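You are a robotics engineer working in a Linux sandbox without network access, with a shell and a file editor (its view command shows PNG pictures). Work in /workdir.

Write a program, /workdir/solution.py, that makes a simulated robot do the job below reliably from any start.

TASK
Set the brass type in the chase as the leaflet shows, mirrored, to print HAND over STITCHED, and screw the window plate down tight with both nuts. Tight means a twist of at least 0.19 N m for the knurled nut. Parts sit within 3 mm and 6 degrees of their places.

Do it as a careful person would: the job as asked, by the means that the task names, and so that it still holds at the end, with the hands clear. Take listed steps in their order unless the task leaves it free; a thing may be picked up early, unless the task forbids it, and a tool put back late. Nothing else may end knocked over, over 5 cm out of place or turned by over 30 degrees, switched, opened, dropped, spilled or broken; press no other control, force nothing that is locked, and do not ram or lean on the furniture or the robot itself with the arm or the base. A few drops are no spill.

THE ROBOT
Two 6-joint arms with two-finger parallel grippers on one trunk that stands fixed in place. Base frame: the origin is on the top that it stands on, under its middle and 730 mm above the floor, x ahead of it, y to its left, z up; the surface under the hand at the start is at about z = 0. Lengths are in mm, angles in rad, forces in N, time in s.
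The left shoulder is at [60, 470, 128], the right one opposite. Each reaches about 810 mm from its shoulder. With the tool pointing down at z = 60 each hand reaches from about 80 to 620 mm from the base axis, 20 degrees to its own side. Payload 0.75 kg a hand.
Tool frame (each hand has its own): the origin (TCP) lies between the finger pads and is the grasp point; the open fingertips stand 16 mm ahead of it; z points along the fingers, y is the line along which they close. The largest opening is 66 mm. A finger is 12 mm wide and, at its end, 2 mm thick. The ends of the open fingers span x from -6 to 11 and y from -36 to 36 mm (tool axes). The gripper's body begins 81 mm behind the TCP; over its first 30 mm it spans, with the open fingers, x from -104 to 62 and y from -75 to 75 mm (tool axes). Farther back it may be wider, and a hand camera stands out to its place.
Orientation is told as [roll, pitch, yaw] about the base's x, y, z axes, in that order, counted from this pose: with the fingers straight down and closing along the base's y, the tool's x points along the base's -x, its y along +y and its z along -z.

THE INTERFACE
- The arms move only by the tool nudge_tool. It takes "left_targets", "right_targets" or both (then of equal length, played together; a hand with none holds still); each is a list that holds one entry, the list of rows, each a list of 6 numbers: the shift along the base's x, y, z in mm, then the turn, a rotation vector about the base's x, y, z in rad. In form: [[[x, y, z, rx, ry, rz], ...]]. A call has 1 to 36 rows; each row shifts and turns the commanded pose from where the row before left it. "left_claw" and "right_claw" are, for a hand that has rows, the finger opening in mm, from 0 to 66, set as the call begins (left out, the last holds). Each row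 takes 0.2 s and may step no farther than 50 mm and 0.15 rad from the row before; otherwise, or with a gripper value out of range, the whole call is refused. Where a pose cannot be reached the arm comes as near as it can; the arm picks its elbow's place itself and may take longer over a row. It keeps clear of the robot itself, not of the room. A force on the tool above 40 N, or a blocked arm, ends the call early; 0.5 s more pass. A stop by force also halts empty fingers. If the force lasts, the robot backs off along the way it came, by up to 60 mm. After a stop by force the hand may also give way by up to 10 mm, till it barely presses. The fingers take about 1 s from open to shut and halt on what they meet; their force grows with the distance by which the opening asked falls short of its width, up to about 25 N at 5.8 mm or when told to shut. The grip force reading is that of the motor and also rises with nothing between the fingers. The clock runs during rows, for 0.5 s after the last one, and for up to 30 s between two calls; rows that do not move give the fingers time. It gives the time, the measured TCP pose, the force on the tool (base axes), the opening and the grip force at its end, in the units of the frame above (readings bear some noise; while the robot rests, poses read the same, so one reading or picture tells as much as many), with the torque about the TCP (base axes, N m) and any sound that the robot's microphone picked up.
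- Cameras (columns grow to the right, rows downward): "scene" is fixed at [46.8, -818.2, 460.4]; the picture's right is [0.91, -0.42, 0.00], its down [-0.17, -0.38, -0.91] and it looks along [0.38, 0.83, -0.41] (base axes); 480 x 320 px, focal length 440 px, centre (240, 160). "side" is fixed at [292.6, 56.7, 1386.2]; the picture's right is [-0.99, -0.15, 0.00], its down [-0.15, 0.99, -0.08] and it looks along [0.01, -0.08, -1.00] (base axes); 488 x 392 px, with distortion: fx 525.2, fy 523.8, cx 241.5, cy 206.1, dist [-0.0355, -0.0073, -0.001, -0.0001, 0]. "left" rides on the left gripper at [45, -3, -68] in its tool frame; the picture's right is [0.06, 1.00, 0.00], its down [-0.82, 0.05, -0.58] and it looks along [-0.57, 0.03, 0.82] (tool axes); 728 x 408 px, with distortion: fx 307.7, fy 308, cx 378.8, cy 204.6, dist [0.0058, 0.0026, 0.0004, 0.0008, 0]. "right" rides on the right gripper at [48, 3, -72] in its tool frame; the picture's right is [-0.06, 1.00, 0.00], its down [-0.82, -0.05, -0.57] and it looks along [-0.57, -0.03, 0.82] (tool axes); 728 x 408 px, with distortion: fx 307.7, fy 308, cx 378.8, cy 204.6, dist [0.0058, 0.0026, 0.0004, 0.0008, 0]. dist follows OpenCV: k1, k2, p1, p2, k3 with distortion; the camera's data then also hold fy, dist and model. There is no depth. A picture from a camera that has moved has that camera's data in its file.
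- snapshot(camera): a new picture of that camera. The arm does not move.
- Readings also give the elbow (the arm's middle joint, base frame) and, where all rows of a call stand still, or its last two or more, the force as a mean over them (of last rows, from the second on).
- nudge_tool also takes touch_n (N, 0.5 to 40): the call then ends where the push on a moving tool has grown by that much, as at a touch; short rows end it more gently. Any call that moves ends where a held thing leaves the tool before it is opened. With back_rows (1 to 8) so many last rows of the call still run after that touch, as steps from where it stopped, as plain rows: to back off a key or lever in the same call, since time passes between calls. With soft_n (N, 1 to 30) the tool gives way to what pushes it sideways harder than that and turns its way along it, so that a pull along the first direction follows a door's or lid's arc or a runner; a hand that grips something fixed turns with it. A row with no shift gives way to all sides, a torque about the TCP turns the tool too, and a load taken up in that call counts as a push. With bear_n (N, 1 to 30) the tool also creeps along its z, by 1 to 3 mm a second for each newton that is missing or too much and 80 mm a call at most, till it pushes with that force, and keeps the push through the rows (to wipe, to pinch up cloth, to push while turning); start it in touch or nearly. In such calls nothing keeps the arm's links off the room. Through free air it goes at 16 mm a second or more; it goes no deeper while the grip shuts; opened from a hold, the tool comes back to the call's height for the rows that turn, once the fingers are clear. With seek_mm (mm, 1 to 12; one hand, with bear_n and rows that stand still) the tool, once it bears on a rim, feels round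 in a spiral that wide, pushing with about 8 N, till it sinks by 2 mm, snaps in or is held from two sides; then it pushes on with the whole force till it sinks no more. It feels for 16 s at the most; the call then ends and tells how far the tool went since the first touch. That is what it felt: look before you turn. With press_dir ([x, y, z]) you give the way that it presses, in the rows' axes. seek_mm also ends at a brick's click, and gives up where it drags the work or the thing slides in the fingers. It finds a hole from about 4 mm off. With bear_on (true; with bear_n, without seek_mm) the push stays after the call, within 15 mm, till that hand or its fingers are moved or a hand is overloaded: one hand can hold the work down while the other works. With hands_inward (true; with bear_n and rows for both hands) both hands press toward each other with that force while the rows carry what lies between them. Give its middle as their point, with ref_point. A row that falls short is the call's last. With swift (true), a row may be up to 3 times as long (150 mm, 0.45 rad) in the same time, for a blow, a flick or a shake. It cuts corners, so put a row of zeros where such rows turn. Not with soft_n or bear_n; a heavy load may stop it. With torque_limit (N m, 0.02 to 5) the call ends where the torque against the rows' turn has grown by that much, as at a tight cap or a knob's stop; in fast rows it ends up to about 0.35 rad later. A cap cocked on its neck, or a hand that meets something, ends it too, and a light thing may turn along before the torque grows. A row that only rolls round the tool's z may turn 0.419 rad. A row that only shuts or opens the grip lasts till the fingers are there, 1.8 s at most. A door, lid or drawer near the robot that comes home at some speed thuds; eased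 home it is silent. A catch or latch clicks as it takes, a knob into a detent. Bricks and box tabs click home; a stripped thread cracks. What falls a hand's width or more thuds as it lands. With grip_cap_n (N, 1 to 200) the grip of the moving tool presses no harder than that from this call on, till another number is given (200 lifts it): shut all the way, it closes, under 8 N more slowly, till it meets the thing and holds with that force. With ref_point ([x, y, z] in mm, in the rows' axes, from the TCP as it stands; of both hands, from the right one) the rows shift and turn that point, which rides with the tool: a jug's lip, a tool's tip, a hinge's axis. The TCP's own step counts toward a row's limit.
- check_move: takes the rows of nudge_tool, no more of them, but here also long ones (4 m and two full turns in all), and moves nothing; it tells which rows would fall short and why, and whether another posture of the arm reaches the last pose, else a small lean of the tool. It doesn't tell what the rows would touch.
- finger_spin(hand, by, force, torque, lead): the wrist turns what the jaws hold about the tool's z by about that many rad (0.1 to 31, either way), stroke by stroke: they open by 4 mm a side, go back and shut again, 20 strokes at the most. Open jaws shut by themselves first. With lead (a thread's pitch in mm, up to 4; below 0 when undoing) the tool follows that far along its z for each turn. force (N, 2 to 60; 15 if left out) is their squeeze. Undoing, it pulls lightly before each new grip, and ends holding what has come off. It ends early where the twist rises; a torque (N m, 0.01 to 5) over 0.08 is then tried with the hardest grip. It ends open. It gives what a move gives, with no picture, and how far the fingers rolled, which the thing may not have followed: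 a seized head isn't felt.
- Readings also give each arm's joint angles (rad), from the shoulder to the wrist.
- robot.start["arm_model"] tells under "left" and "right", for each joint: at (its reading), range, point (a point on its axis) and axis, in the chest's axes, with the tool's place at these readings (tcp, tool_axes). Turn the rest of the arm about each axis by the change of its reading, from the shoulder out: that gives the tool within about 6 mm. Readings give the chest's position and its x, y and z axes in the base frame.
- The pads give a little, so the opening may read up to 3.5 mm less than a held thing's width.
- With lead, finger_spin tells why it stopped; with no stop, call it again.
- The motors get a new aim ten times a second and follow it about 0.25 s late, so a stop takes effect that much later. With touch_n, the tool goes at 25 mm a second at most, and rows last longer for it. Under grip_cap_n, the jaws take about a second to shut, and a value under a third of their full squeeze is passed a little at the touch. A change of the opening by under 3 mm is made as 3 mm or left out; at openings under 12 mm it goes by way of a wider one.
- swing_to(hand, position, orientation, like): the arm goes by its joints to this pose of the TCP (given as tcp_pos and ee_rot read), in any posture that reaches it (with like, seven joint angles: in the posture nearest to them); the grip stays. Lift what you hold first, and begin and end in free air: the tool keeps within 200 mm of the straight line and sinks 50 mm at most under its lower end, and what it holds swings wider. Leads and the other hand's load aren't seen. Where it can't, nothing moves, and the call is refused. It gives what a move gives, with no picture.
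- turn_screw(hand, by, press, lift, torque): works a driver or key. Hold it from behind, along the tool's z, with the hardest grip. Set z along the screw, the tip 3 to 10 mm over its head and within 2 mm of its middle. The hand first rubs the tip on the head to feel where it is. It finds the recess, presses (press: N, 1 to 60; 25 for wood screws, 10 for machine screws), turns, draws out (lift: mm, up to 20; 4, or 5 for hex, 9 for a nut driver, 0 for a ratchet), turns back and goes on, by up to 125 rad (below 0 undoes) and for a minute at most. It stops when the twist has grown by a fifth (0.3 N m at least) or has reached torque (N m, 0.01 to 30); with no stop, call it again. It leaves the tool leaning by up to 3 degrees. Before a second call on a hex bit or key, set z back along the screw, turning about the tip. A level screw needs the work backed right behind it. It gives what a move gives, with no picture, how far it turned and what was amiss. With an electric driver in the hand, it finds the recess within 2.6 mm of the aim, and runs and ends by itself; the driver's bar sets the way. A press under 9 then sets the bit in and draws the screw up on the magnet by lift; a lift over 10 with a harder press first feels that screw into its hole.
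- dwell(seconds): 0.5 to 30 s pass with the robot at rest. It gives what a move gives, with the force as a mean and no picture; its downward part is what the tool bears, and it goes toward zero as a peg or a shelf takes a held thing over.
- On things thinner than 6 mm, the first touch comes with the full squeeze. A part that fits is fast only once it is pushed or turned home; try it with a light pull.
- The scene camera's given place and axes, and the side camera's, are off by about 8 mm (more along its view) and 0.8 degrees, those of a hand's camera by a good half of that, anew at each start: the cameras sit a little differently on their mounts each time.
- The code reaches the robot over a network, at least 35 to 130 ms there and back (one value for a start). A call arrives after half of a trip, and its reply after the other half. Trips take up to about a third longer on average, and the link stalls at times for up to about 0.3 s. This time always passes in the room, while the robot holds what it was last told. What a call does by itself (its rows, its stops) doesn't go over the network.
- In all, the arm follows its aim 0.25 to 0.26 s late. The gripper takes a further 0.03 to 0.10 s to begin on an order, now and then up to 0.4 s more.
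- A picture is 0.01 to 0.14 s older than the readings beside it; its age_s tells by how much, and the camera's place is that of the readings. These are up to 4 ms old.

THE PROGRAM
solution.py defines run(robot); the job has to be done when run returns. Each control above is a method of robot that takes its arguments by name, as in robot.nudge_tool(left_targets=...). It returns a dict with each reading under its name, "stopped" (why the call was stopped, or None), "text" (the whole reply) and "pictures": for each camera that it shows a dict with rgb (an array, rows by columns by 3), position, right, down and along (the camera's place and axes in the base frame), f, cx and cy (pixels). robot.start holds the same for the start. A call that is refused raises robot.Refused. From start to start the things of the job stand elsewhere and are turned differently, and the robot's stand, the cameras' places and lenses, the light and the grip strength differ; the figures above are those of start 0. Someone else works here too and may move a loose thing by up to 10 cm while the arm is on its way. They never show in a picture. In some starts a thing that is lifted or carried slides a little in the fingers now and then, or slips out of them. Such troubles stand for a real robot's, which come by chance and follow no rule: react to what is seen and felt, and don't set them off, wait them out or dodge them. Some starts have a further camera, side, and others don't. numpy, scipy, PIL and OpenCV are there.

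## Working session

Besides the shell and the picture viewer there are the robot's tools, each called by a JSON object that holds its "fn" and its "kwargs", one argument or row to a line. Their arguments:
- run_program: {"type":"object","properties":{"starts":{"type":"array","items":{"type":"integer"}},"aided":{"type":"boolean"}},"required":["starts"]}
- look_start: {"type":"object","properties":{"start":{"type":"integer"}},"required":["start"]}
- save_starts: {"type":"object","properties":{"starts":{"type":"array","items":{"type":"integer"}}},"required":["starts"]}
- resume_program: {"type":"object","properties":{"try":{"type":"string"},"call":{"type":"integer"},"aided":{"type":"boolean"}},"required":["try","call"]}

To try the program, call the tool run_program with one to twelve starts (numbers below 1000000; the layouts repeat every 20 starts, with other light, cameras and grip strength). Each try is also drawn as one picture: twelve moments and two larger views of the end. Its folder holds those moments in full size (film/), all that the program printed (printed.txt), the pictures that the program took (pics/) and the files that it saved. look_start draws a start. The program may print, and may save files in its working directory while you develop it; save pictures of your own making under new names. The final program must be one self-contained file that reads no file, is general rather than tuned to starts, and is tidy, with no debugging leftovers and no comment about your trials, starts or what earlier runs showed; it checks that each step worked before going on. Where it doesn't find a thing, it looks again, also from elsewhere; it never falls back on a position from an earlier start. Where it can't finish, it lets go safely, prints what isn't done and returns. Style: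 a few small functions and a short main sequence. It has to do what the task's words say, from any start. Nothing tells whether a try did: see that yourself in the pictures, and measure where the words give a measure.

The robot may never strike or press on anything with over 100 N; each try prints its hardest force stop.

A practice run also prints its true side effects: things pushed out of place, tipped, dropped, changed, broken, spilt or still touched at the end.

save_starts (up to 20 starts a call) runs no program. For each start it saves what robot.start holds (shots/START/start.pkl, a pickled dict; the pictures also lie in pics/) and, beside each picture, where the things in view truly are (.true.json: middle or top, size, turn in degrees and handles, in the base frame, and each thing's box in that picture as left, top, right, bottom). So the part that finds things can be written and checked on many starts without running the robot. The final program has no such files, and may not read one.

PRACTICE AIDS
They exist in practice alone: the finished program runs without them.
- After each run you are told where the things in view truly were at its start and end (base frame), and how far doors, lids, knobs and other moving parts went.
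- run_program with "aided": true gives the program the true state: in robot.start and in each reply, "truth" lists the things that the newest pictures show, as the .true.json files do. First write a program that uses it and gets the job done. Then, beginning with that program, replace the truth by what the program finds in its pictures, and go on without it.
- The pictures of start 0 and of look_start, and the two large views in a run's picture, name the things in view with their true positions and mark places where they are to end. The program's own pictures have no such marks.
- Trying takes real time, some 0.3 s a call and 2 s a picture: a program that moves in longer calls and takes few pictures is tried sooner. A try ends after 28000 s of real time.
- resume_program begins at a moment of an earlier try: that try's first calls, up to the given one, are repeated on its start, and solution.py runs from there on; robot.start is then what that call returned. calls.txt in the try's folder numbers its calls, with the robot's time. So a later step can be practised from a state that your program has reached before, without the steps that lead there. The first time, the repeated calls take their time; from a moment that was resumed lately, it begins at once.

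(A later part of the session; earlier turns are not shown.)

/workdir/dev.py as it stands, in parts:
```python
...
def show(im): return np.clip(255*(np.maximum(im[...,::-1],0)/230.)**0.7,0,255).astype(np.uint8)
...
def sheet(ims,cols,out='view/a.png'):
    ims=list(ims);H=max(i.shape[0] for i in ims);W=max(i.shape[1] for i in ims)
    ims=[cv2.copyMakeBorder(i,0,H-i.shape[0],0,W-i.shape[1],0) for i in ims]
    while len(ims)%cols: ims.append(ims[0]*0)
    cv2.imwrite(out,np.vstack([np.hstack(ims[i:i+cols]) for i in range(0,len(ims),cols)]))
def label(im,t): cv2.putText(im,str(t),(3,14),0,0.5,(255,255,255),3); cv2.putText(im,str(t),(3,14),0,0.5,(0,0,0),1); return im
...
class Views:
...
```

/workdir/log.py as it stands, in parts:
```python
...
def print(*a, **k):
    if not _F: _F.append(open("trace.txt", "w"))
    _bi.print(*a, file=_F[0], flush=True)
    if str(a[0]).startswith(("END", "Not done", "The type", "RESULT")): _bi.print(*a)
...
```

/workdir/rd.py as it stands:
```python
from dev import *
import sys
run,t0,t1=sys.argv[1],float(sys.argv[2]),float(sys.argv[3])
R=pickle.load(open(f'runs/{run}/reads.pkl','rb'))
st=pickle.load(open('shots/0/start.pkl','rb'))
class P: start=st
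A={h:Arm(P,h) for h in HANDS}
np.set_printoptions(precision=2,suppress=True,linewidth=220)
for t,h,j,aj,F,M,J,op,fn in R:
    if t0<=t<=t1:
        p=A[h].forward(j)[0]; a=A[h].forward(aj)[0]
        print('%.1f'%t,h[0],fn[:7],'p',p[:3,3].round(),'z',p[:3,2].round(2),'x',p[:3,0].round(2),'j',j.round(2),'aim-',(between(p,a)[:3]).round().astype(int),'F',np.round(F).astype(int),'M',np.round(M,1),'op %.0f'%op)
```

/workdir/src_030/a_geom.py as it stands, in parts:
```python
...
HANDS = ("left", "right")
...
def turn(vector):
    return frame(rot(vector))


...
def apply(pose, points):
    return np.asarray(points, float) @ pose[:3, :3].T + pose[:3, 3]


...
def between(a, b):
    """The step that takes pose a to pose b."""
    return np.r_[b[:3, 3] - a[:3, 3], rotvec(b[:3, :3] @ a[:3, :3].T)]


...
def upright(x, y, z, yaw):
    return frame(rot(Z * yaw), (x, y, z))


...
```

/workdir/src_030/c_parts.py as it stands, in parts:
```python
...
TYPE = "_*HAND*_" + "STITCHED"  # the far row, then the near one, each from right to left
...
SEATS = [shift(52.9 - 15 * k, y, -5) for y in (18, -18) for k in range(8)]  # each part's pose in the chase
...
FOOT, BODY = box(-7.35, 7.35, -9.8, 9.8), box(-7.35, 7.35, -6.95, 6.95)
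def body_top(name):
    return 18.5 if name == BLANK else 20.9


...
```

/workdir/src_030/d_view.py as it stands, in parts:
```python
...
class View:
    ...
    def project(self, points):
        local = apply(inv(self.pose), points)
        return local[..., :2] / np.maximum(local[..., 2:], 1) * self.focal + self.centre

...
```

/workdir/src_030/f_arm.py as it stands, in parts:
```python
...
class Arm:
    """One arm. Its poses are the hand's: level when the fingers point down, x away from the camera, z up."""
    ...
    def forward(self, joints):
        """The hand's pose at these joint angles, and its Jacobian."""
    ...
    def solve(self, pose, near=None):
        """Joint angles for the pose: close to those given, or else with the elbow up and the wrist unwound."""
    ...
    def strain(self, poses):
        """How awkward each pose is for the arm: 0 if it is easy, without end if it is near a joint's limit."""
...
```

View /workdir/view/a.png

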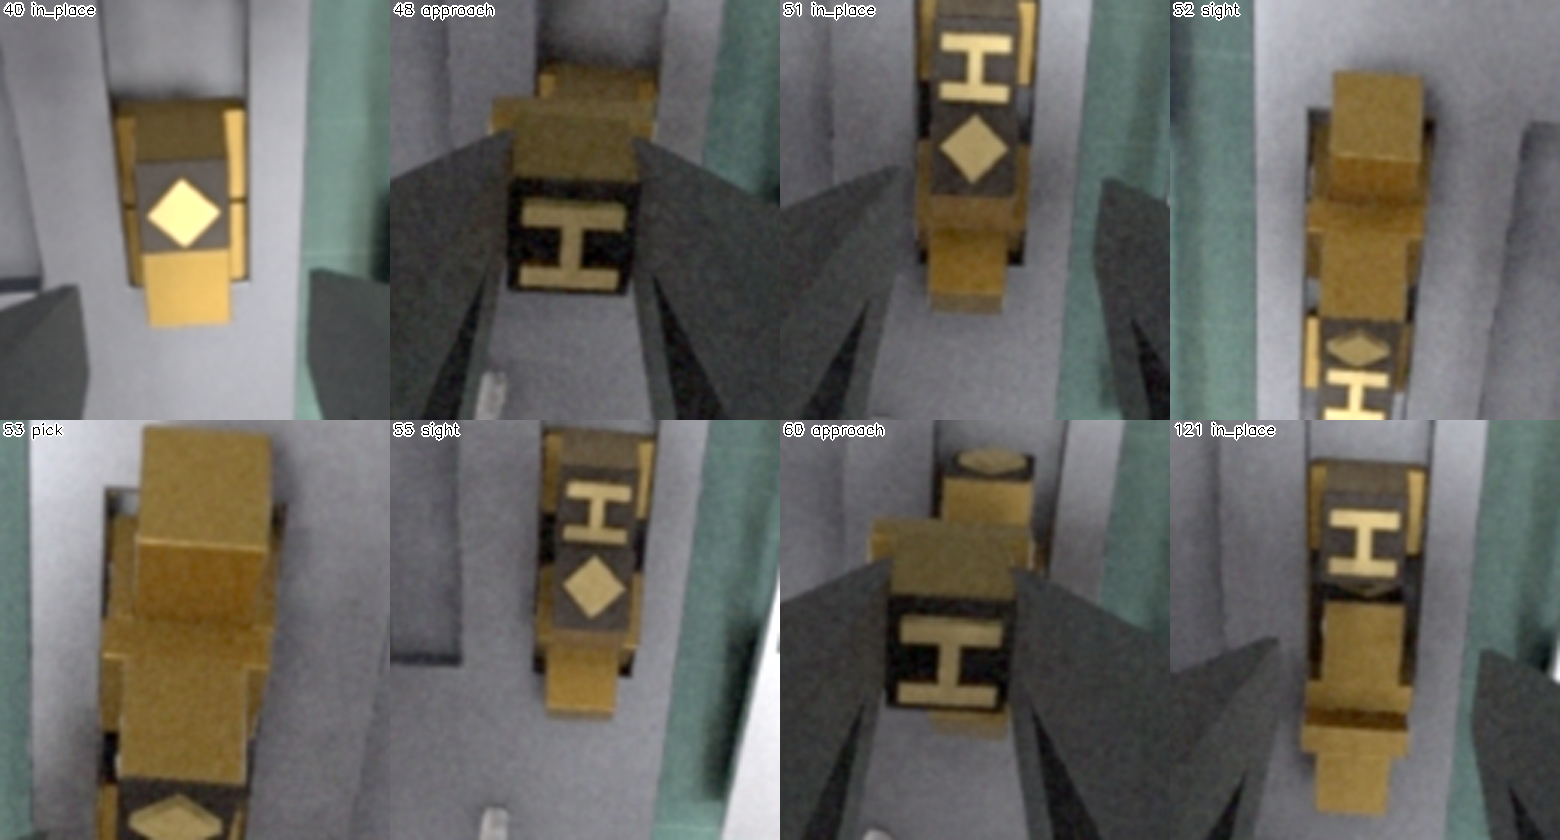

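```bash
cd /workdir && ./py rd.py 030_start15 154 170 | cut -c1-200; cat > /tmp/z.py <<'E'
from dev import *
V=Views('030_start15')
ims=[]
for i in (38,39,49,50,51,55):
    v=V[i]; c=V.L[i]['chase']; p=v.project(apply(c,[35,18,10])).astype(int)
    im=show(v.rgb); S=4
    im=cv2.resize(im,None,fx=S,fy=S,interpolation=cv2.INTER_CUBIC)
    for k in range(2 if i<45 else 3):
        q=v.project(apply(c@SEATS[k],np.c_[BODY,np.full(4,body_top(TYPE[k]))]))*S+S/2
        cv2.polylines(im,[q.astype(np.int32)],True,(255,0,0),1)
    im=im[max(0,S*(p[1]-75)):,S*(p[0]-60):S*(p[0]+60)][:S*160]
    ims.append(label(im,f'{i} {V.L[i]["tag"]}'))
sheet(ims,3)
E
./py /tmp/z.py
```

```text
155.2 l push p [313.  25. 100.] z [-0.14 -0.01  0.99] x [0.02 1.   0.01] j [ 1.11  0.54  1.22 -0.14  1.33  2.69] aim- [ 1  0 23] F [ 4 -6  0] M [0.1 0.1 0. ] op 13
157.2 l push p [312.  18.  68.] z [-0.14  0.02  0.99] x [ 0.01  1.   -0.02] j [ 1.11  0.57  1.27 -0.12  1.22  2.71] aim- [  3   7 -10] F [ 1 -8  7] M [-0.  0. -0.] op 13
158.2 l push p [318.  18.  59.] z [-0.14  0.01  0.99] x [-0.01  1.   -0.01] j [ 1.1   0.6   1.26 -0.13  1.21  2.71] aim- [6 0 6] F [-2  3 -1] M [0.  0.1 0. ] op 13
159.2 l push p [314.  20.  62.] z [-0.14  0.    0.99] x [ 0.01  1.   -0.  ] j [ 1.11  0.58  1.28 -0.14  1.21  2.71] aim- [ 2 -1 27] F [ 3 -8  0] M [0.1 0.1 0. ] op 13
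160.4 l push p [313.  22.  57.] z [-0.14  0.08  0.99] x [ 0.02  1.   -0.08] j [ 1.09  0.54  1.38 -0.1   1.09  2.69] aim- [ 4 -1 24] F [ 3 -8 -1] M [0.1 0.  0. ] op 13
161.5 l push p [314.  28.  59.] z [-0.14  0.08  0.99] x [ 0.02  1.   -0.08] j [ 1.08  0.52  1.41 -0.1   1.08  2.68] aim- [ 3  0 21] F [ 3 -7  0] M [0.1 0.  0. ] op 13
162.5 l push p [316.  27.  56.] z [-0.15  0.09  0.99] x [ 0.01  1.   -0.09] j [ 1.08  0.52  1.41 -0.1   1.07  2.69] aim- [ 3 -3  3] F [-4  5  3] M [0.1 0.1 0. ] op 13
163.9 l push p [312.  28.  54.] z [-0.15  0.09  0.98] x [ 0.01  1.   -0.09] j [ 1.09  0.51  1.43 -0.11  1.05  2.7 ] aim- [-3 -4 22] F [ 7 -7 -1] M [ 0.1 -0.   0. ] op 13
164.9 l push p [316.  28.  52.] z [-0.02  0.08  1.  ] x [ 0.01  1.   -0.08] j [1.04 0.56 1.34 0.02 1.15 2.59] aim- [ 3 -2  5] F [-3  5 -1] M [-0.1 -0.1 -0. ] op 13
165.8 l relax p [316.  28.  52.] z [-0.02  0.08  1.  ] x [ 0.01  1.   -0.08] j [1.04 0.57 1.34 0.02 1.16 2.59] aim- [-1 -1  5] F [ 2 -1  0] M [-0.1 -0.1  0. ] op 13
166.9 l grip p [315.  28.  52.] z [-0.02  0.08  1.  ] x [ 0.01  1.   -0.08] j [1.04 0.57 1.34 0.03 1.16 2.59] aim- [ 0 -1  6] F [ 0 -1  1] M [-0.1 -0.  -0. ] op 23
168.7 l push p [312.  29. 110.] z [-0.02  0.08  1.  ] x [ 0.02  1.   -0.08] j [1.04 0.5  1.25 0.02 1.31 2.59] aim- [ 3 -1 27] F [ 1 -2 -3] M [-0.1 -0.  -0. ] op 23
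```

View /workdir/view/a.png

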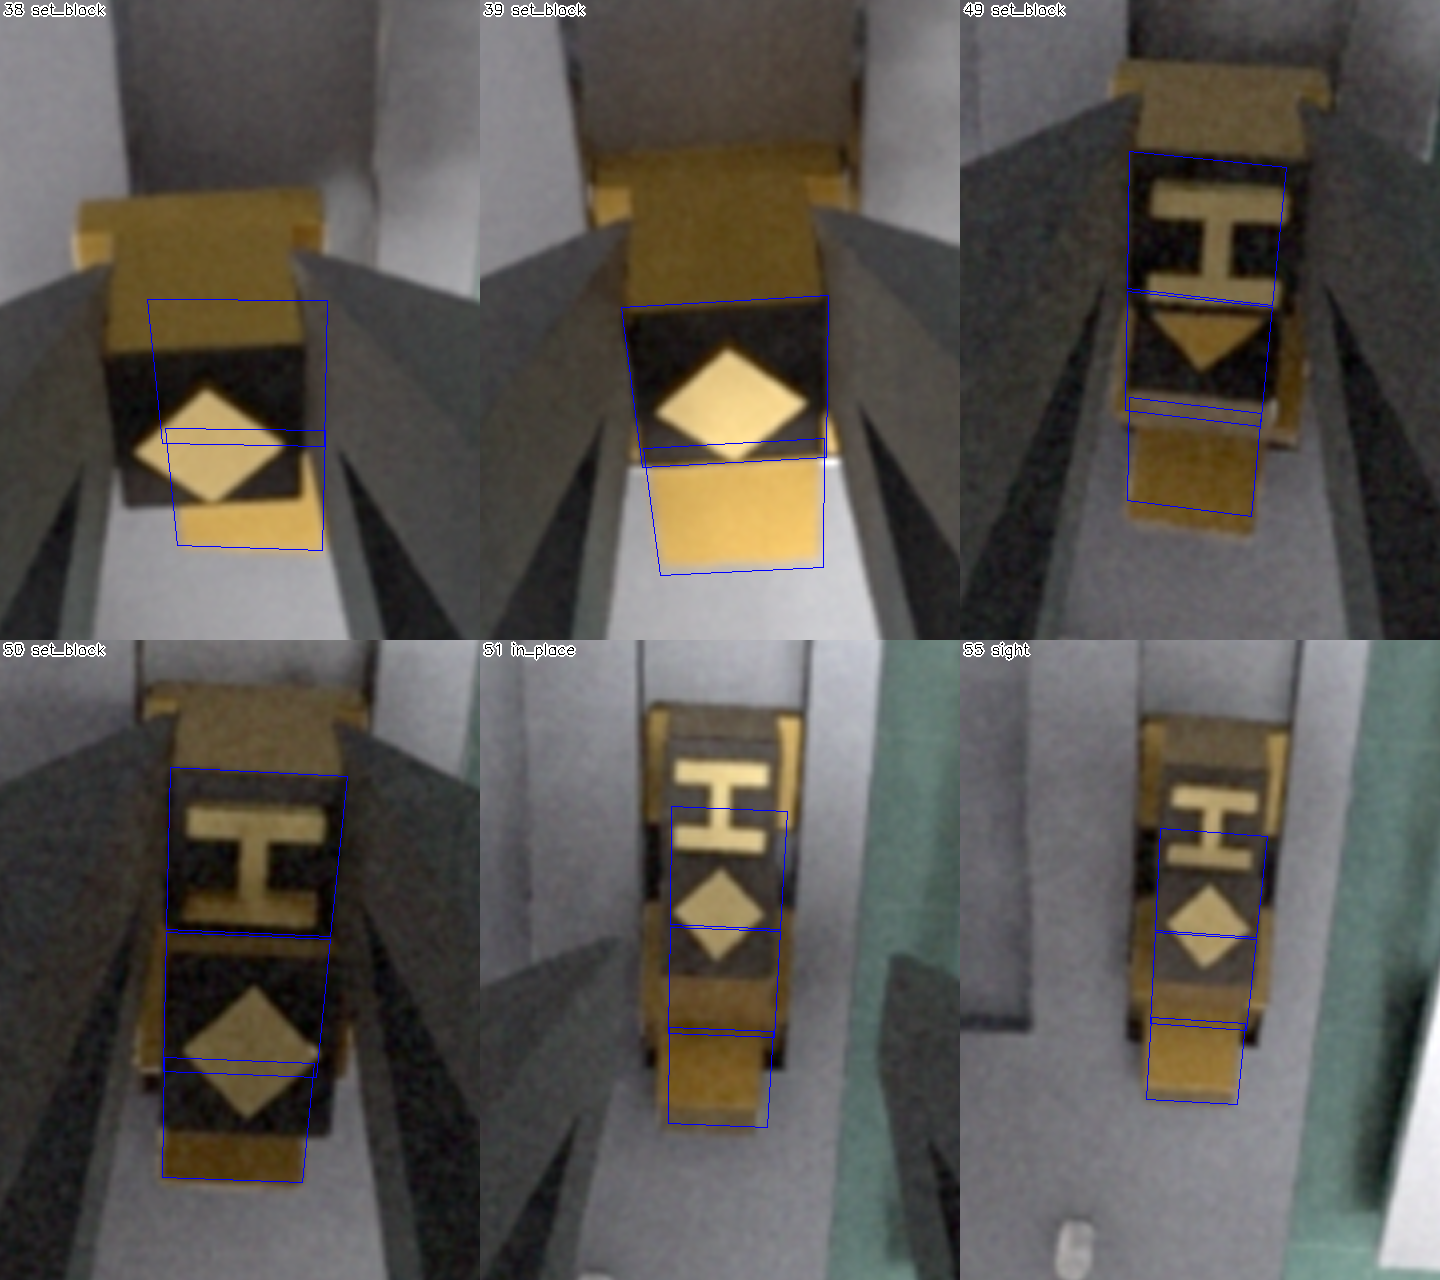

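```bash
cd /workdir && cat > /tmp/z.py <<'E'
from dev import *
st=pickle.load(open('shots/0/start.pkl','rb'))
class P: start=st
A={h:Arm(P,h) for h in HANDS}
np.set_printoptions(precision=2,suppress=True,linewidth=220)
print(A['right'].ranges)
for run,i in (('030_start10',135),('030_start16',64)):
    L=pickle.load(open(f'runs/{run}/log.pkl','rb')); e=L[-1]; print(len(L),e['tag'],e['count'])
    a=A[e['h']]; hold=e['held'][1]; seat=SEATS[e['count']]
    for z,x,t in ((46,-7,.12),(0,0,0),(65,0,0)):
        g=e['chase']@seat@upright(x,-3,z,0)@turn([-t,0,0])@hold
        j=a.solve(g); print(g[:3,3],g[:3,2],g[:3,0],'j',j,'err',between(a.forward(j)[0],g),'strain',a.strain(g))
E
./py /tmp/z.py
```

```text
[[-3.05  3.05]
 [-1.82  1.22]
 [ 0.03  3.11]
 [-3.05  3.05]
 [-1.83  2.2 ]
 [-3.05  3.05]]
137 put_aside 7
[265.93 106.99  97.43] [ 0.15 -0.18  0.97] [ 0.07 -0.98 -0.19] j [1.16 0.93 0.54 0.2  1.56 2.65] err [ 4.69 13.27  4.11  0.    0.01  0.  ] strain inf
[263.52 100.65  51.48] [ 0.03 -0.19  0.98] [ 0.09 -0.98 -0.19] j [1.2  0.9  0.73 0.1  1.34 2.65] err [ 0.  0.  0. -0.  0.  0.] strain 0.2694490420556911
[263.88  99.39 116.47] [ 0.03 -0.19  0.98] [ 0.09 -0.98 -0.19] j [1.2  0.92 0.48 0.1  1.57 2.68] err [ 0.  0.  0. -0.  0.  0.] strain inf
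66 put_aside 4
[448.3   37.49  89.83] [ 0.03 -0.27  0.96] [-0.3  -0.92 -0.25] j [0.85 0.97 0.52 0.2  1.47 2.72] err [12.34 16.22  5.47  0.    0.01  0.  ] strain inf
[445.05  35.13  43.56] [-0.08 -0.24  0.97] [-0.28 -0.93 -0.26] j [0.89 1.02 0.54 0.09 1.34 2.75] err [ 0.  0.  0. -0.  0.  0.] strain 0.3944168508325362
[442.55  30.3  108.33] [-0.08 -0.24  0.97] [-0.28 -0.93 -0.26] j [0.89 1.06 0.24 0.09 1.59 2.77] err [ 0.6   0.79  0.3  -0.    0.    0.  ] strain inf
```

```bash
cd /workdir && grep -v "^    v" runs/030_start7/trace.txt | cut -c1-190 | (head -26; echo ...; tail -32); echo; grep -v "^    v" runs/030_start13/trace.txt | sed -n '/== nut 17/,$p' | cut -c1-170 | head -70
```

```text
survey chase [243.5  56.3  29.   -2.8   3.2 -87.4] free 92
  nut [102 276  36   1] 0.99
  H [209 227  26  44] 0.93
  ?~0.0 [165 427   1 152] 0.88
  C [ 325  331   25 -132] 0.89
  A [327 264  31 -31] 0.93
  E [345 371  24 172] 0.90
  D [ 305  167   23 -120] 0.85
  I [ 352  235   23 -168] 0.92
  D [295 217  23  39] 0.91
  nut [59 24 15 -4] 0.87
  ?~-0.1 [ 314 -326    8  105] 0.90
  T [ 375 -223   27   27] 0.81
  _ [357 -31  21 156] 0.94
  S [ 345 -154   26  124] 0.85
  N [364 -90  28 -75] 0.92
  * [ 243 -185   30   -9] 0.89
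  T [ 184 -260   22  163] 0.87
  _ [ 208 -137   20  -11] 0.89
  plate [142  54  38  92] 0.87
== _ 0  t=35 view 20 real 168 cpu 25
  sight v20 _ [357 -31  21 156] 0.94 -> _ [363 -35  25 -22] 0.91
  pick right cost 0.20 direct 1 lean None op 28 x [ 9.3 -3.7 -0.4] z [ 0.4 -0.  10. ]
   held v23 op 12.9 off [-0.7 -0.1  0.5  0.4 -0.3  0.3]
   IN PLACE True [-0.8 -0.4 -1.   0.1 -0.2 -0.6] q 0.89/79
== * 1  t=85 view 29 real 229 cpu 27
...

== nut 17  t=939 view 242 real 1653 cpu 103
  sight v242 nut [  80   52    4 -122] 0.98 -> nut [ 94  40   9 125] 0.96
  sight v243 nut [ 94  40   9 125] 0.96 -> nut [75 23  5 -4] 0.94
  sight v244 nut [75 23  5 -4] 0.94 -> nut [  94   44    5 -112] 0.99
  sight v245 nut [  94   44    5 -112] 0.99 -> nut [93 41  6  2] 0.95
  pick left cost 0.33 direct 1 lean None op 40 x [10.   0.3  0.3] z [-0.3 -0.8 10. ]
   held v249 op 23.9 off [ 0.3 -0.1 -0.1  0.2 -1.1  0.3]
   NUT v259 h 6.3 -> 0.9 fit [-0.1 -0.3  0.9  0.   0.1 -0. ] q 0.89/118 hand [-0.5 -0.2 13.3  0.2  0.1  0.1]
     TIGHTEN False op 23.7 1.15:0.01 0.86:-0.01 0.56:0.02 0.26:0.02 -0.05:0.02 -0.34:-0.01 -0.64:-0.02 -0.95:0.02 -1.25:0.01 -1.54:0.03 -1.85:0.01 -2.14:0.04 -2.44:0.02 -
   NUT v262 h 0.9 -> 0.9 fit [-0.5  0.2  0.9 -0.1  0.2 -0. ] q 0.92/128 hand [ 2.3 -0.4 13.   0.1  0.1  0.1]
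     TIGHTEN False op 24.6 1.15:-0.02 0.85:-0.02 0.56:-0.01 0.25:0.00 -0.04:0.00 -0.34:0.00 -0.64:0.00 -0.95:0.03 -1.25:-0.01 -1.54:0.05 -1.85:0.03 -2.15:0.03 -2.44:0.03 
   NUT v264 h 0.9 -> 0.7 fit [-0.5 -0.8  0.7 -0.1  0.  -0. ] q 0.93/123 hand [ 2.3 -0.3 14.4 -0.2 -0.2  0.3]
     TIGHTEN False op 24.8 1.15:0.03 0.85:-0.01 0.55:0.01 0.25:0.04 -0.04:0.00 -0.35:0.01 -0.65:0.00 -0.95:0.01 -1.24:0.05 -1.54:0.05 -1.84:0.04 -2.14:0.01 -2.45:0.01 -2.
   NUT v267 h 0.7 -> 0.8 fit [-0.5 -0.7  0.8 -0.   0.1 -0. ] q 0.93/125 hand [ 0.2 -1.  16.  -0.2 -0.1  0. ]
     TIGHTEN False op 23.7 1.15:0.01 0.86:0.04 0.55:0.03 0.26:0.03 -0.05:0.00 -0.35:0.05 -0.64:-0.01 -0.95:0.02 -1.24:0.03 -1.54:0.05 -1.84:0.06 -2.14:0.03 -2.44:0.02 -2.
   NUT v270 h 0.8 -> 0.7 fit [-0.7 -0.8  0.7  0.   0.1 -0. ] q 0.92/123 hand [ 1.5 -0.7 16.8 -0.5  0.1  0.2]
     TIGHTEN False op 23.9 1.15:-0.01 0.86:0.00 0.55:0.01 0.26:-0.05 -0.04:0.01 -0.35:0.04 -0.64:0.05 -0.95:0.06 -1.24:0.03 -1.54:0.03 -1.84:0.01 -2.14:0.04 -2.44:0.00 -2
   NUT v272 h 0.7 -> 0.7 fit [-0.5 -0.8  0.7 -0.1  0.2 -0. ] q 0.93/124 hand [ 1.6 -0.2 14.3 -0.   0.   0.1]
     TIGHTEN False op 24.6 1.15:0.00 0.86:0.06 0.55:-0.02 0.25:0.03 -0.04:0.03 -0.34:0.05 -0.64:0.00 -0.94:0.01 -1.24:-0.01 -1.54:0.02 -1.84:0.06 -2.14:0.02 -2.44:0.02 -2
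   NUT v274 h 0.7 -> 0.8 fit [-0.4 -0.8  0.8 -0.   0.1 -0. ] q 0.92/121 hand [ 1.6 -0.4 14.7 -0.3 -0.   0.1]
     TIGHTEN False op 24.8 1.15:0.00 0.86:0.00 0.55:0.01 0.26:0.03 -0.05:0.02 -0.34:-0.01 -0.64:0.04 -0.94:0.02 -1.24:0.01 -1.54:0.00 -1.84:0.00 -2.15:0.04 -2.44:0.01 -2.
   NUT v278 h 0.8 -> 0.8 fit [-0.5 -0.8  0.8 -0.   0.2 -0. ] q 0.92/120 hand [ 1.2  0.5 15.  -0.   0.   0. ]
     TIGHTEN False op 23.7 1.15:0.02 0.85:-0.01 0.56:0.05 0.26:0.01 -0.04:0.02 -0.35:0.02 -0.64:-0.04 -0.94:-0.01 -1.25:0.03 -1.55:0.01 -1.84:-0.03 -2.15:0.00 -2.44:-0.02
   NUT v280 h 0.8 -> 0.8 fit [-0.7 -0.8  0.8  0.   0.  -0. ] q 0.92/121 hand [ 0.5 -0.2 16.9 -0.3  0.1 -0. ]
     TIGHTEN False op 24.4 1.15:0.04 0.86:0.00 0.55:0.06 0.25:0.02 -0.04:-0.04 -0.34:0.00 -0.65:0.02 -0.94:0.01 -1.24:0.00 -1.55:0.04 -1.84:0.05 -2.14:0.06 -2.44:0.05 -2.
   NUT v282 h 0.8 -> 0.7 fit [-0.4 -0.7  0.7  0.3  0.1  0. ] q 0.94/122 hand [ 1.2 -0.3 19.6 -0.5 -0.1  0.1]
     TIGHTEN False op 23.7 1.15:0.03 0.85:0.00 0.56:-0.01 0.26:0.02 -0.04:0.02 -0.34:-0.01 -0.64:0.03 -0.94:0.00 -1.24:0.01 -1.54:0.04 -1.84:0.03 -2.14:0.06 -2.45:0.03 -2
   NUT v285 h 0.7 -> 0.7 fit [-0.5 -0.8  0.7  0.   0.1 -0. ] q 0.95/126 hand [ 1.6 -0.  13.5  0.4  0.4 -0.2]
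     TIGHTEN False op 24.6 1.16:0.02 0.86:0.06 0.55:0.01 0.26:0.02 -0.05:0.02 -0.34:-0.06 -0.64:0.02 -0.95:-0.01 -1.25:0.02 -1.54:-0.02 -1.84:0.08 -2.14:0.05 -2.44:0.06 -
   NUT v287 h 0.7 -> 0.7 fit [-0.5 -0.8  0.7  0.1  0.1 -0. ] q 0.92/121 hand [-0.4  0.1 15.6  0.   0.1 -0.2]
     TIGHTEN False op 24.8 1.15:0.00 0.86:0.03 0.56:-0.02 0.26:-0.01 -0.04:0.00 -0.34:0.01 -0.64:-0.01 -0.94:0.00 -1.24:0.02 -1.54:-0.03 -1.84:-0.02 -2.14:0.00 -2.44:0.00
   NUT v288 h 0.7 -> 0.6 fit [-0.4 -0.7  0.6  0.3  0.1 -0. ] q 0.92/121 hand [ 0.  -0.8 15.9 -0.4  0.  -0.2]
     TIGHTEN False op 23.9 1.15:-0.02 0.87:0.02 0.56:-0.03 0.26:-0.03 -0.04:0.02 -0.34:0.05 -0.64:0.02 -0.94:0.02 -1.24:0.00 -1.53:0.00 -1.84:0.01 -2.14:-0.02 -2.44:-0.02
   NUT v291 h 0.6 -> 0.7 fit [-0.4 -0.7  0.7  0.2  0.1 -0. ] q 0.93/123 hand [ 1.3  0.2 15.8 -0.2  0.2  0.1]
     TIGHTEN False op 23.9 1.15:0.01 0.85:0.00 0.56:0.03 0.25:0.00 -0.05:0.00 -0.35:0.07 -0.64:0.00 -0.94:-0.02 -1.24:0.00 -1.54:0.01 -1.84:0.02 -2.14:0.02 -2.44:0.04 -2.
   NUT v293 h 0.7 -> 0.8 fit [-0.5 -0.8  0.8  0.   0.2 -0. ] q 0.95/126 hand [ 1.9 -0.4 15.2 -0.1  0.1  0.4]
     TIGHTEN False op 24.6 1.15:0.01 0.86:0.00 0.56:0.04 0.26:0.00 -0.04:-0.01 -0.34:-0.01 -0.64:-0.01 -0.94:-0.01 -1.24:-0.03 -1.54:0.02 -1.84:0.01 -2.14:0.05 -2.44:0.08
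   NUT v295 h 0.8 -> 0.7 fit [-0.5 -0.8  0.7 -0.1  0.1 -0. ] q 0.93/122 hand [ 1.2 -0.6 15.9 -0.2 -0.1  0.2]
     TIGHTEN False op 24.8 1.15:0.03 0.86:0.00 0.56:-0.02 0.26:0.01 -0.04:0.04 -0.34:0.02 -0.64:0.07 -0.94:0.03 -1.24:-0.01 -1.54:0.01 -1.84:0.04 -2.14:0.05 -2.44:0.07 -2
   NUT v297 h 0.7 -> 0.7 fit [-0.5 -0.7  0.7  0.   0.2 -0. ] q 0.94/126 hand [ 1.1 -0.5 16.2 -0.  -0.1  0.2]
     TIGHTEN False op 23.7 1.16:0.00 0.86:0.01 0.56:0.01 0.26:0.00 -0.04:0.01 -0.34:0.02 -0.64:0.02 -0.94:0.05 -1.23:0.02 -1.54:0.03 -1.83:0.01 -2.14:0.02 -2.44:0.04 -2.7
   NUT v299 h 0.7 -> 0.7 fit [-0.6 -0.8  0.7 -0.   0.2 -0. ] q 0.94/125 hand [ 1.   0.2 13.5 -0.   0.   0.4]
     TIGHTEN False op 24.6 1.15:0.01 0.86:-0.01 0.56:0.03 0.26:0.00 -0.04:-0.03 -0.34:-0.06 -0.64:0.01 -0.94:-0.03 -1.24:0.02 -1.53:0.00 -1.84:0.01 -2.14:0.01 -2.44:0.02 
   NUT v300 h 0.7 -> 0.7 fit [-0.5 -0.9  0.7  0.2  0.1 -0. ] q 0.93/120 hand [-0.6 -0.4 17.5  0.1  0.1  0.1]
     TIGHTEN False op 24.8 1.16:-0.02 0.86:0.03 0.56:0.04 0.27:0.04 -0.04:0.05 -0.34:0.03 -0.63:0.02 -0.93:0.02 -1.23:0.05 -1.54:0.01 -1.84:0.04 -2.14:0.02 -2.43:0.03 -2.
   NUT v302 h 0.7 -> 0.7 fit [-0.1 -0.5  0.7  0.3  0.2 -0. ] q 0.93/124 hand [ 0.7  0.4 15.3 -0.1 -0.   0.2]
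     TIGHTEN False op 23.9 1.16:0.01 0.87:0.00 0.56:0.00 0.26:0.00 -0.04:0.01 -0.34:-0.03 -0.64:0.00 -0.94:0.03 -1.24:0.04 -1.54:0.00 -1.84:0.01 -2.14:-0.03 -2.44:0.00 -2
   NUT v305 h 6.3 -> 0.7 fit [-0.8 -0.8  0.7  0.1  0.1 -0. ] q 0.94/123 hand [-0.3  0.2 15.8 -0.1  0.   0.5]
     TIGHTEN False op 23.9 1.16:0.01 0.87:0.01 0.57:0.04 0.26:0.06 -0.04:0.02 -0.34:0.00 -0.63:0.02 -0.93:-0.04 -1.24:-0.01 -1.53:-0.01 -1.83:0.06 -2.14:0.03 -2.43:0.01 -
   NUT v307 h 0.7 -> 0.8 fit [-0.8 -0.5  0.8  0.2  0.1 -0. ] q 0.92/122 hand [ 0.7  0.5 18.1 -0.3 -0.   0.2]
     TIGHTEN False op 24.6 1.16:0.02 0.86:0.03 0.56:0.02 0.26:0.01 -0.04:0.00 -0.34:0.02 -0.63:-0.03 -0.94:0.00 -1.24:0.00 -1.54:0.02 -1.83:-0.01 -2.14:0.01 -2.43:0.07 -2
   NUT v311 h 0.8 -> 0.7 fit [-0.6 -0.8  0.7 -0.   0.  -0. ] q 0.95/126 hand [ 1.3 -0.4 14.9  0.1  0.   0.3]
     TIGHTEN False op 24.8 1.16:0.03 0.86:0.01 0.57:0.01 0.26:0.02 -0.03:-0.01 -0.34:0.01 -0.63:0.02 -0.93:0.05 -1.24:0.01 -1.53:0.03 -1.83:0.06 -2.14:0.04 -2.44:-0.01 -2
   NUT v313 h 0.7 -> 0.7 fit [-0.3 -0.8  0.7 -0.1 -0.   0. ] q 0.92/120 hand [ 1.4  1.5 15.5 -0.1  0.2  0.3]
     TIGHTEN False op 23.7 1.16:-0.01 0.86:0.00 0.56:-0.01 0.27:-0.02 -0.04:0.02 -0.33:0.00 -0.63:-0.01 -0.94:0.04 -1.24:0.05 -1.53:-0.01 -1.83:0.06 -2.13:0.01 -2.43:0.03
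   NUT v315 h 0.7 -> 0.8 fit [-0.5 -0.8  0.8 -0.   0.2 -0. ] q 0.93/122 hand [ 2.8  0.4 17.  -0.1 -0.2  0.6]
     TIGHTEN False op 23.9 1.16:0.01 0.86:0.01 0.56:0.02 0.26:-0.01 -0.04:0.02 -0.34:0.01 -0.63:0.01 -0.93:0.00 -1.24:0.02 -1.53:0.03 -1.84:0.05 -2.13:0.04 -2.44:0.03 -2.
   NUT v317 h 0.8 -> 0.7 fit [-0.5 -0.8  0.7  0.   0.1 -0. ] q 0.93/124 hand [ 1.4 -0.7 19.8 -0.4 -0.1  0.7]
     TIGHTEN False op 23.7 1.16:-0.01 0.86:0.02 0.57:0.00 0.27:0.00 -0.03:-0.01 -0.33:0.04 -0.63:0.04 -0.93:0.05 -1.23:0.03 -1.54:0.02 -1.83:-0.03 -2.13:0.04 -2.43:0.07 -
   NUT v319 h 0.7 -> 0.6 fit [-0.5 -0.8  0.6 -0.1  0.1 -0. ] q 0.92/120 hand [ 0.7  0.4 14.  -0.  -0.2  0.4]
     TIGHTEN False op 24.6 1.16:0.03 0.87:-0.02 0.57:-0.01 0.27:-0.01 -0.03:0.01 -0.33:-0.04 -0.63:-0.01 -0.93:0.01 -1.23:0.04 -1.53:0.03 -1.83:-0.01 -2.14:0.01 -2.43:0.0
   NUT v322 h 0.6 -> 0.6 fit [-0.3 -0.7  0.6  0.3  0.2 -0. ] q 0.94/125 hand [ 0.8 -0.3 11.4  0.1  0.2  0.3]
     TIGHTEN False op 24.8 1.16:0.02 0.86:0.04 0.57:-0.03 0.27:0.01 -0.03:-0.01 -0.33:0.03 -0.63:0.00 -0.93:0.01 -1.23:0.02 -1.53:0.00 -1.83:-0.01 -2.13:-0.02 -2.43:-0.03
   NUT v324 h 0.6 -> 0.7 fit [-0.5 -0.8  0.7  0.2  0.2 -0. ] q 0.91/121 hand [ 2.   0.6 13.7 -0.1 -0.   0.9]
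     TIGHTEN False op 23.9 1.16:-0.02 0.86:0.02 0.57:-0.01 0.27:0.02 -0.03:0.02 -0.33:0.00 -0.63:0.01 -0.93:0.01 -1.24:0.05 -1.53:-0.02 -1.83:0.04 -2.13:0.03 -2.43:-0.02 
   NUT v325 h 0.7 -> 0.6 fit [-0.6 -0.8  0.6  0.2  0.1  0. ] q 0.92/121 hand [-0.4 -1.1 15.9 -0.3 -0.1  0.5]
     TIGHTEN False op 23.9 1.16:0.00 0.87:-0.03 0.57:0.00 0.27:-0.01 -0.03:0.05 -0.33:-0.03 -0.63:-0.01 -0.93:0.00 -1.23:0.00 -1.53:-0.03 -1.83:0.01 -2.13:-0.01 -2.43:0.0
   NUT v327 h 0.6 -> 0.8 fit [-0.6 -0.2  0.8  0.2  0.2 -0. ] q 0.89/119 hand [ 0.4  0.1 17.4 -0.3 -0.   0.7]
     TIGHTEN False op 24.6 1.17:-0.01 0.87:0.00 0.57:-0.02 0.27:-0.03 -0.03:0.04 -0.33:-0.01 -0.63:-0.01 -0.93:0.00 -1.23:0.05 -1.53:0.00 -1.83:-0.03 -2.13:0.04 -2.43:0.0
   NUT v329 h 0.8 -> 0.7 fit [-0.5 -0.8  0.7  0.   0.2 -0. ] q 0.93/124 hand [ 1.2  0.9 16.  -0.1 -0.   0.8]
```

```bash
cd /workdir && grep -v "^    v" runs/030_start7/trace.txt | sed -n '/== H/,$p' | grep -n "== H\|?\|SEARCH\|NO GRIP\|TROUBLE\|END\|Not" | cut -c1-170 | tail -28; echo; grep -v "^    v\|NUT v\|TIGHTEN\|stroke" runs/030_start13/trace.txt | sed -n '/== plate/,$p' | cut -c1-150 | head -40; head -24 runs/030_start13/trace.txt | grep nut
```

```text
31:  sight v87 ?~-0.1 [ 314 -326    8  105] 0.90 -> ?~-1.0 [ 323 -329    8  -71] 0.97
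32:  sight v88 ?~-1.0 [ 323 -329    8  -71] 0.97 -> ?~-0.1 [ 333 -327   15  -71] 0.91
33:  sight v89 ?~-0.1 [ 333 -327   15  -71] 0.91 -> ?~-0.2 [ 327 -339    6  -72] 0.97
34:  sight v90 ?~-0.2 [ 327 -339    6  -72] 0.97 -> ?~-0.1 [ 324 -332    9   25] 0.76
37:  ASIDE v96 ?~-0.0 [ 340  -40   23 -147] 1.00
38:  sight v97 ?~-0.0 [ 340  -40   23 -147] 1.00 -> ?~-0.2 [342 -34  33  62] 0.88
41:  ASIDE v102 ? [320 100  25 180] 1.00
42:  sight v103 ? [320 100  25 180] 1.00 -> * [316 102  27   6] 0.98
51:   TROUBLE the blank is not where it was
82:== H 13  t=669 view 177 real 1188 cpu 76
83:  SEARCH ['H', '?'] near [246.1  51.1  33.3] view 177
84:  NO GRIP ?~0.1 [168 419   7 142] 0.88
85:  sight v183 ?~0.1 [168 419   7 142] 0.88 -> ?~0.0 [175 422   8 115] 0.94
86:  NO GRIP ?~0.0 [175 422   8 115] 0.94
87:  sight v184 ?~0.0 [175 422   8 115] 0.94 -> ?~0.0 [174 422  10 167] 0.93
88:  NO GRIP ?~0.0 [174 422  10 167] 0.93
89:  SEARCH ['H', '?'] near [168.3 419.4   7. ] view 185
90:  NO GRIP ?~0.0 [165 426   4 178] 0.92
91:  NO GRIP ?~0.0 [177 398   4 178] 0.92
92:  SEARCH ['H', '?'] near [164.7 425.9   3.7] view 186
93:  NO GRIP ?~0.0 [165 426   2 152] 0.88
94:  sight v187 ?~0.0 [165 426   2 152] 0.88 -> ?~0.0 [175 423  10 175] 0.92
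95:  NO GRIP ?~0.0 [175 423  10 175] 0.92
96:  sight v188 ?~0.0 [175 423  10 175] 0.92 -> ?~0.0 [174 422   8 138] 0.96
97:  NO GRIP ?~0.0 [174 422   8 138] 0.96
98:Not done: the H block was not found within reach. Still to mount: H block, E block, D block, plate, nut, nut.
99:   TROUBLE None
100:END t=733 calls 407 views 189 real 1367 cpu 99 mem 307

== plate 16  t=904 view 232 real 1565 cpu 97
  sight v232 plate [156  97  30  90] 0.76 -> plate [166  88  31  92] 0.86
  pick left cost 0.04 direct 1 lean None op 66 x [  0.3 -10.   -0.9] z [ 0.3 -0.9 10. ]
   held v236 op 57.5 off [ 1.1 -0.   0.7 -0.2  0.6  0.3]
   IN PLACE True [ 1.2  0.4  0.6 -0.3  0.9 -0. ] q 0.63/178
== nut 17  t=939 view 242 real 1653 cpu 103
  sight v242 nut [  80   52    4 -122] 0.98 -> nut [ 94  40   9 125] 0.96
  sight v243 nut [ 94  40   9 125] 0.96 -> nut [75 23  5 -4] 0.94
  sight v244 nut [75 23  5 -4] 0.94 -> nut [  94   44    5 -112] 0.99
  sight v245 nut [  94   44    5 -112] 0.99 -> nut [93 41  6  2] 0.95
  pick left cost 0.33 direct 1 lean None op 40 x [10.   0.3  0.3] z [-0.3 -0.8 10. ]
   held v249 op 23.9 off [ 0.3 -0.1 -0.1  0.2 -1.1  0.3]
   TROUBLE the nut is not on its stud
  sight v453 nut~0.6 [ 91 352  13 178] 0.98 -> nut~0.6 [ 108  341   21 -178] 0.89
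  pick left cost 4.93 direct 1 lean None op 40 x [-9.5  0.2  3.2] z [ 2.9 -3.7  8.8]
   TROUBLE stopped in row 1 (left hand): the force on the tool passed its limit at 41 N (the readings are from after the stop); the commanded pose is 
  sight v456 nut~0.6 [ 108  341   21 -178] 0.89 -> nut~0.6 [ 109  347   21 -177] 0.97
  pick left cost 10.29 direct 0 lean 0.56 op 40 x [ 8.7  0.3 -5. ] z [ 4.7 -3.7  8. ]
   TROUBLE stopped in row 1 (left hand): the force on the tool passed its limit at 40 N (the readings are from after the stop); the commanded pose is 
  NO GRIP nut~0.6 [ 109  347   21 -177] 0.97
  sight v457 nut~0.6 [ 109  347   21 -177] 0.97 -> nut~0.6 [107 343  23 177] 0.88
  pick left cost 6.85 direct 1 lean None op 40 x [-9.5 -0.3  3.2] z [ 3.1 -3.5  8.8]
   TROUBLE stopped in row 1 (left hand): the force on the tool passed its limit at 51 N (the readings are from after the stop); the commanded pose is 
  sight v461 nut~0.6 [107 343  23 177] 0.88 -> nut~0.7 [ 105  342   23 -177] 0.98
  pick left cost 12.27 direct 0 lean 0.56 op 40 x [ 8.7 -0.  -5. ] z [ 4.6 -3.8  8. ]
   TROUBLE stopped in row 2 (left hand): the force on the tool passed its limit at 49 N (the readings are from after the stop); the commanded pose is 
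  sight v464 nut~0.7 [ 105  342   23 -177] 0.98 -> nut~0.6 [ 110  347   21 -178] 0.98
  pick left cost 14.30 direct 0 lean 0.56 op 40 x [ 8.7  0.3 -5. ] z [ 4.7 -3.8  8. ]
   TROUBLE stopped in row 1 (left hand): the force on the tool passed its limit at 41 N (the readings are from after the stop); the commanded pose is 
  NO GRIP nut~0.6 [ 110  347   21 -178] 0.98
  sight v467 nut~0.6 [ 110  347   21 -178] 0.98 -> nut~0.4 [ 106  344   20 -170] 0.92
  sight v468 nut~0.4 [ 106  344   20 -170] 0.92 -> nut~0.6 [ 111  346   22 -178] 0.97
  pick left cost 16.31 direct 0 lean 0.56 op 40 x [ 8.7  0.3 -5. ] z [ 4.7 -3.8  8. ]
   TROUBLE stopped in row 1 (left hand): the force on the tool passed its limit at 49 N (the readings are from after the stop); the commanded pose is 
  sight v471 nut~0.6 [ 111  346   22 -178] 0.97 -> nut~0.7 [103 334  27 177] 0.87
  sight v472 nut~0.7 [103 334  27 177] 0.87 -> nut~0.6 [114 348  19 170] 0.96
  NO GRIP nut~0.6 [114 348  19 170] 0.96
  sight v473 nut [264 -22  42   2] 0.00 -> nut [257 -37  38  -3] 1.00
  pick right cost 0.70 direct 1 lean None op 40 x [5.3 8.4 0.9] z [-0.5 -0.7 10. ]
   held v477 op 23.7 off [-0.6  0.  -1.3 -0.2 -0.7  0.3]
  nut~0.6 [ 91 352  13 178] 0.98
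  nut [  80   52    4 -122] 0.98
```

```bash
cd /workdir && cat > /tmp/z.py <<'E'
from dev import *
ims=[]
for r,i in (('030_start13',453),('030_start13',456),('030_start13',457),('030_start7',184),('030_start7',187),('030_start7',188)):
    V=Views(r); ims.append(label(show(V[i].rgb),f'{r} {i}'))
sheet(ims,2)
E
./py /tmp/z.py; ./py - <<'E'
import json
for s in (7,13):
    d=json.load(open(f'/workdir/shots/{s}/pics/000_scene.true.json')) if False else None
import glob; print(glob.glob('/workdir/shots/7/pics/*'))
E
```

```text
['/workdir/shots/7/pics/000_scene.png', '/workdir/shots/7/pics/000_left.json', '/workdir/shots/7/pics/000_left.png', '/workdir/shots/7/pics/000_side.true.json', '/workdir/shots/7/pics/000_scene.json', '/workdir/shots/7/pics/000_scene.true.json', '/workdir/shots/7/pics/000_right.true.json', '/workdir/shots/7/pics/000_right.png', '/workdir/shots/7/pics/000_left.true.json', '/workdir/shots/7/pics/000_side.json', '/workdir/shots/7/pics/000_right.json', '/workdir/shots/7/pics/000_side.png']
```

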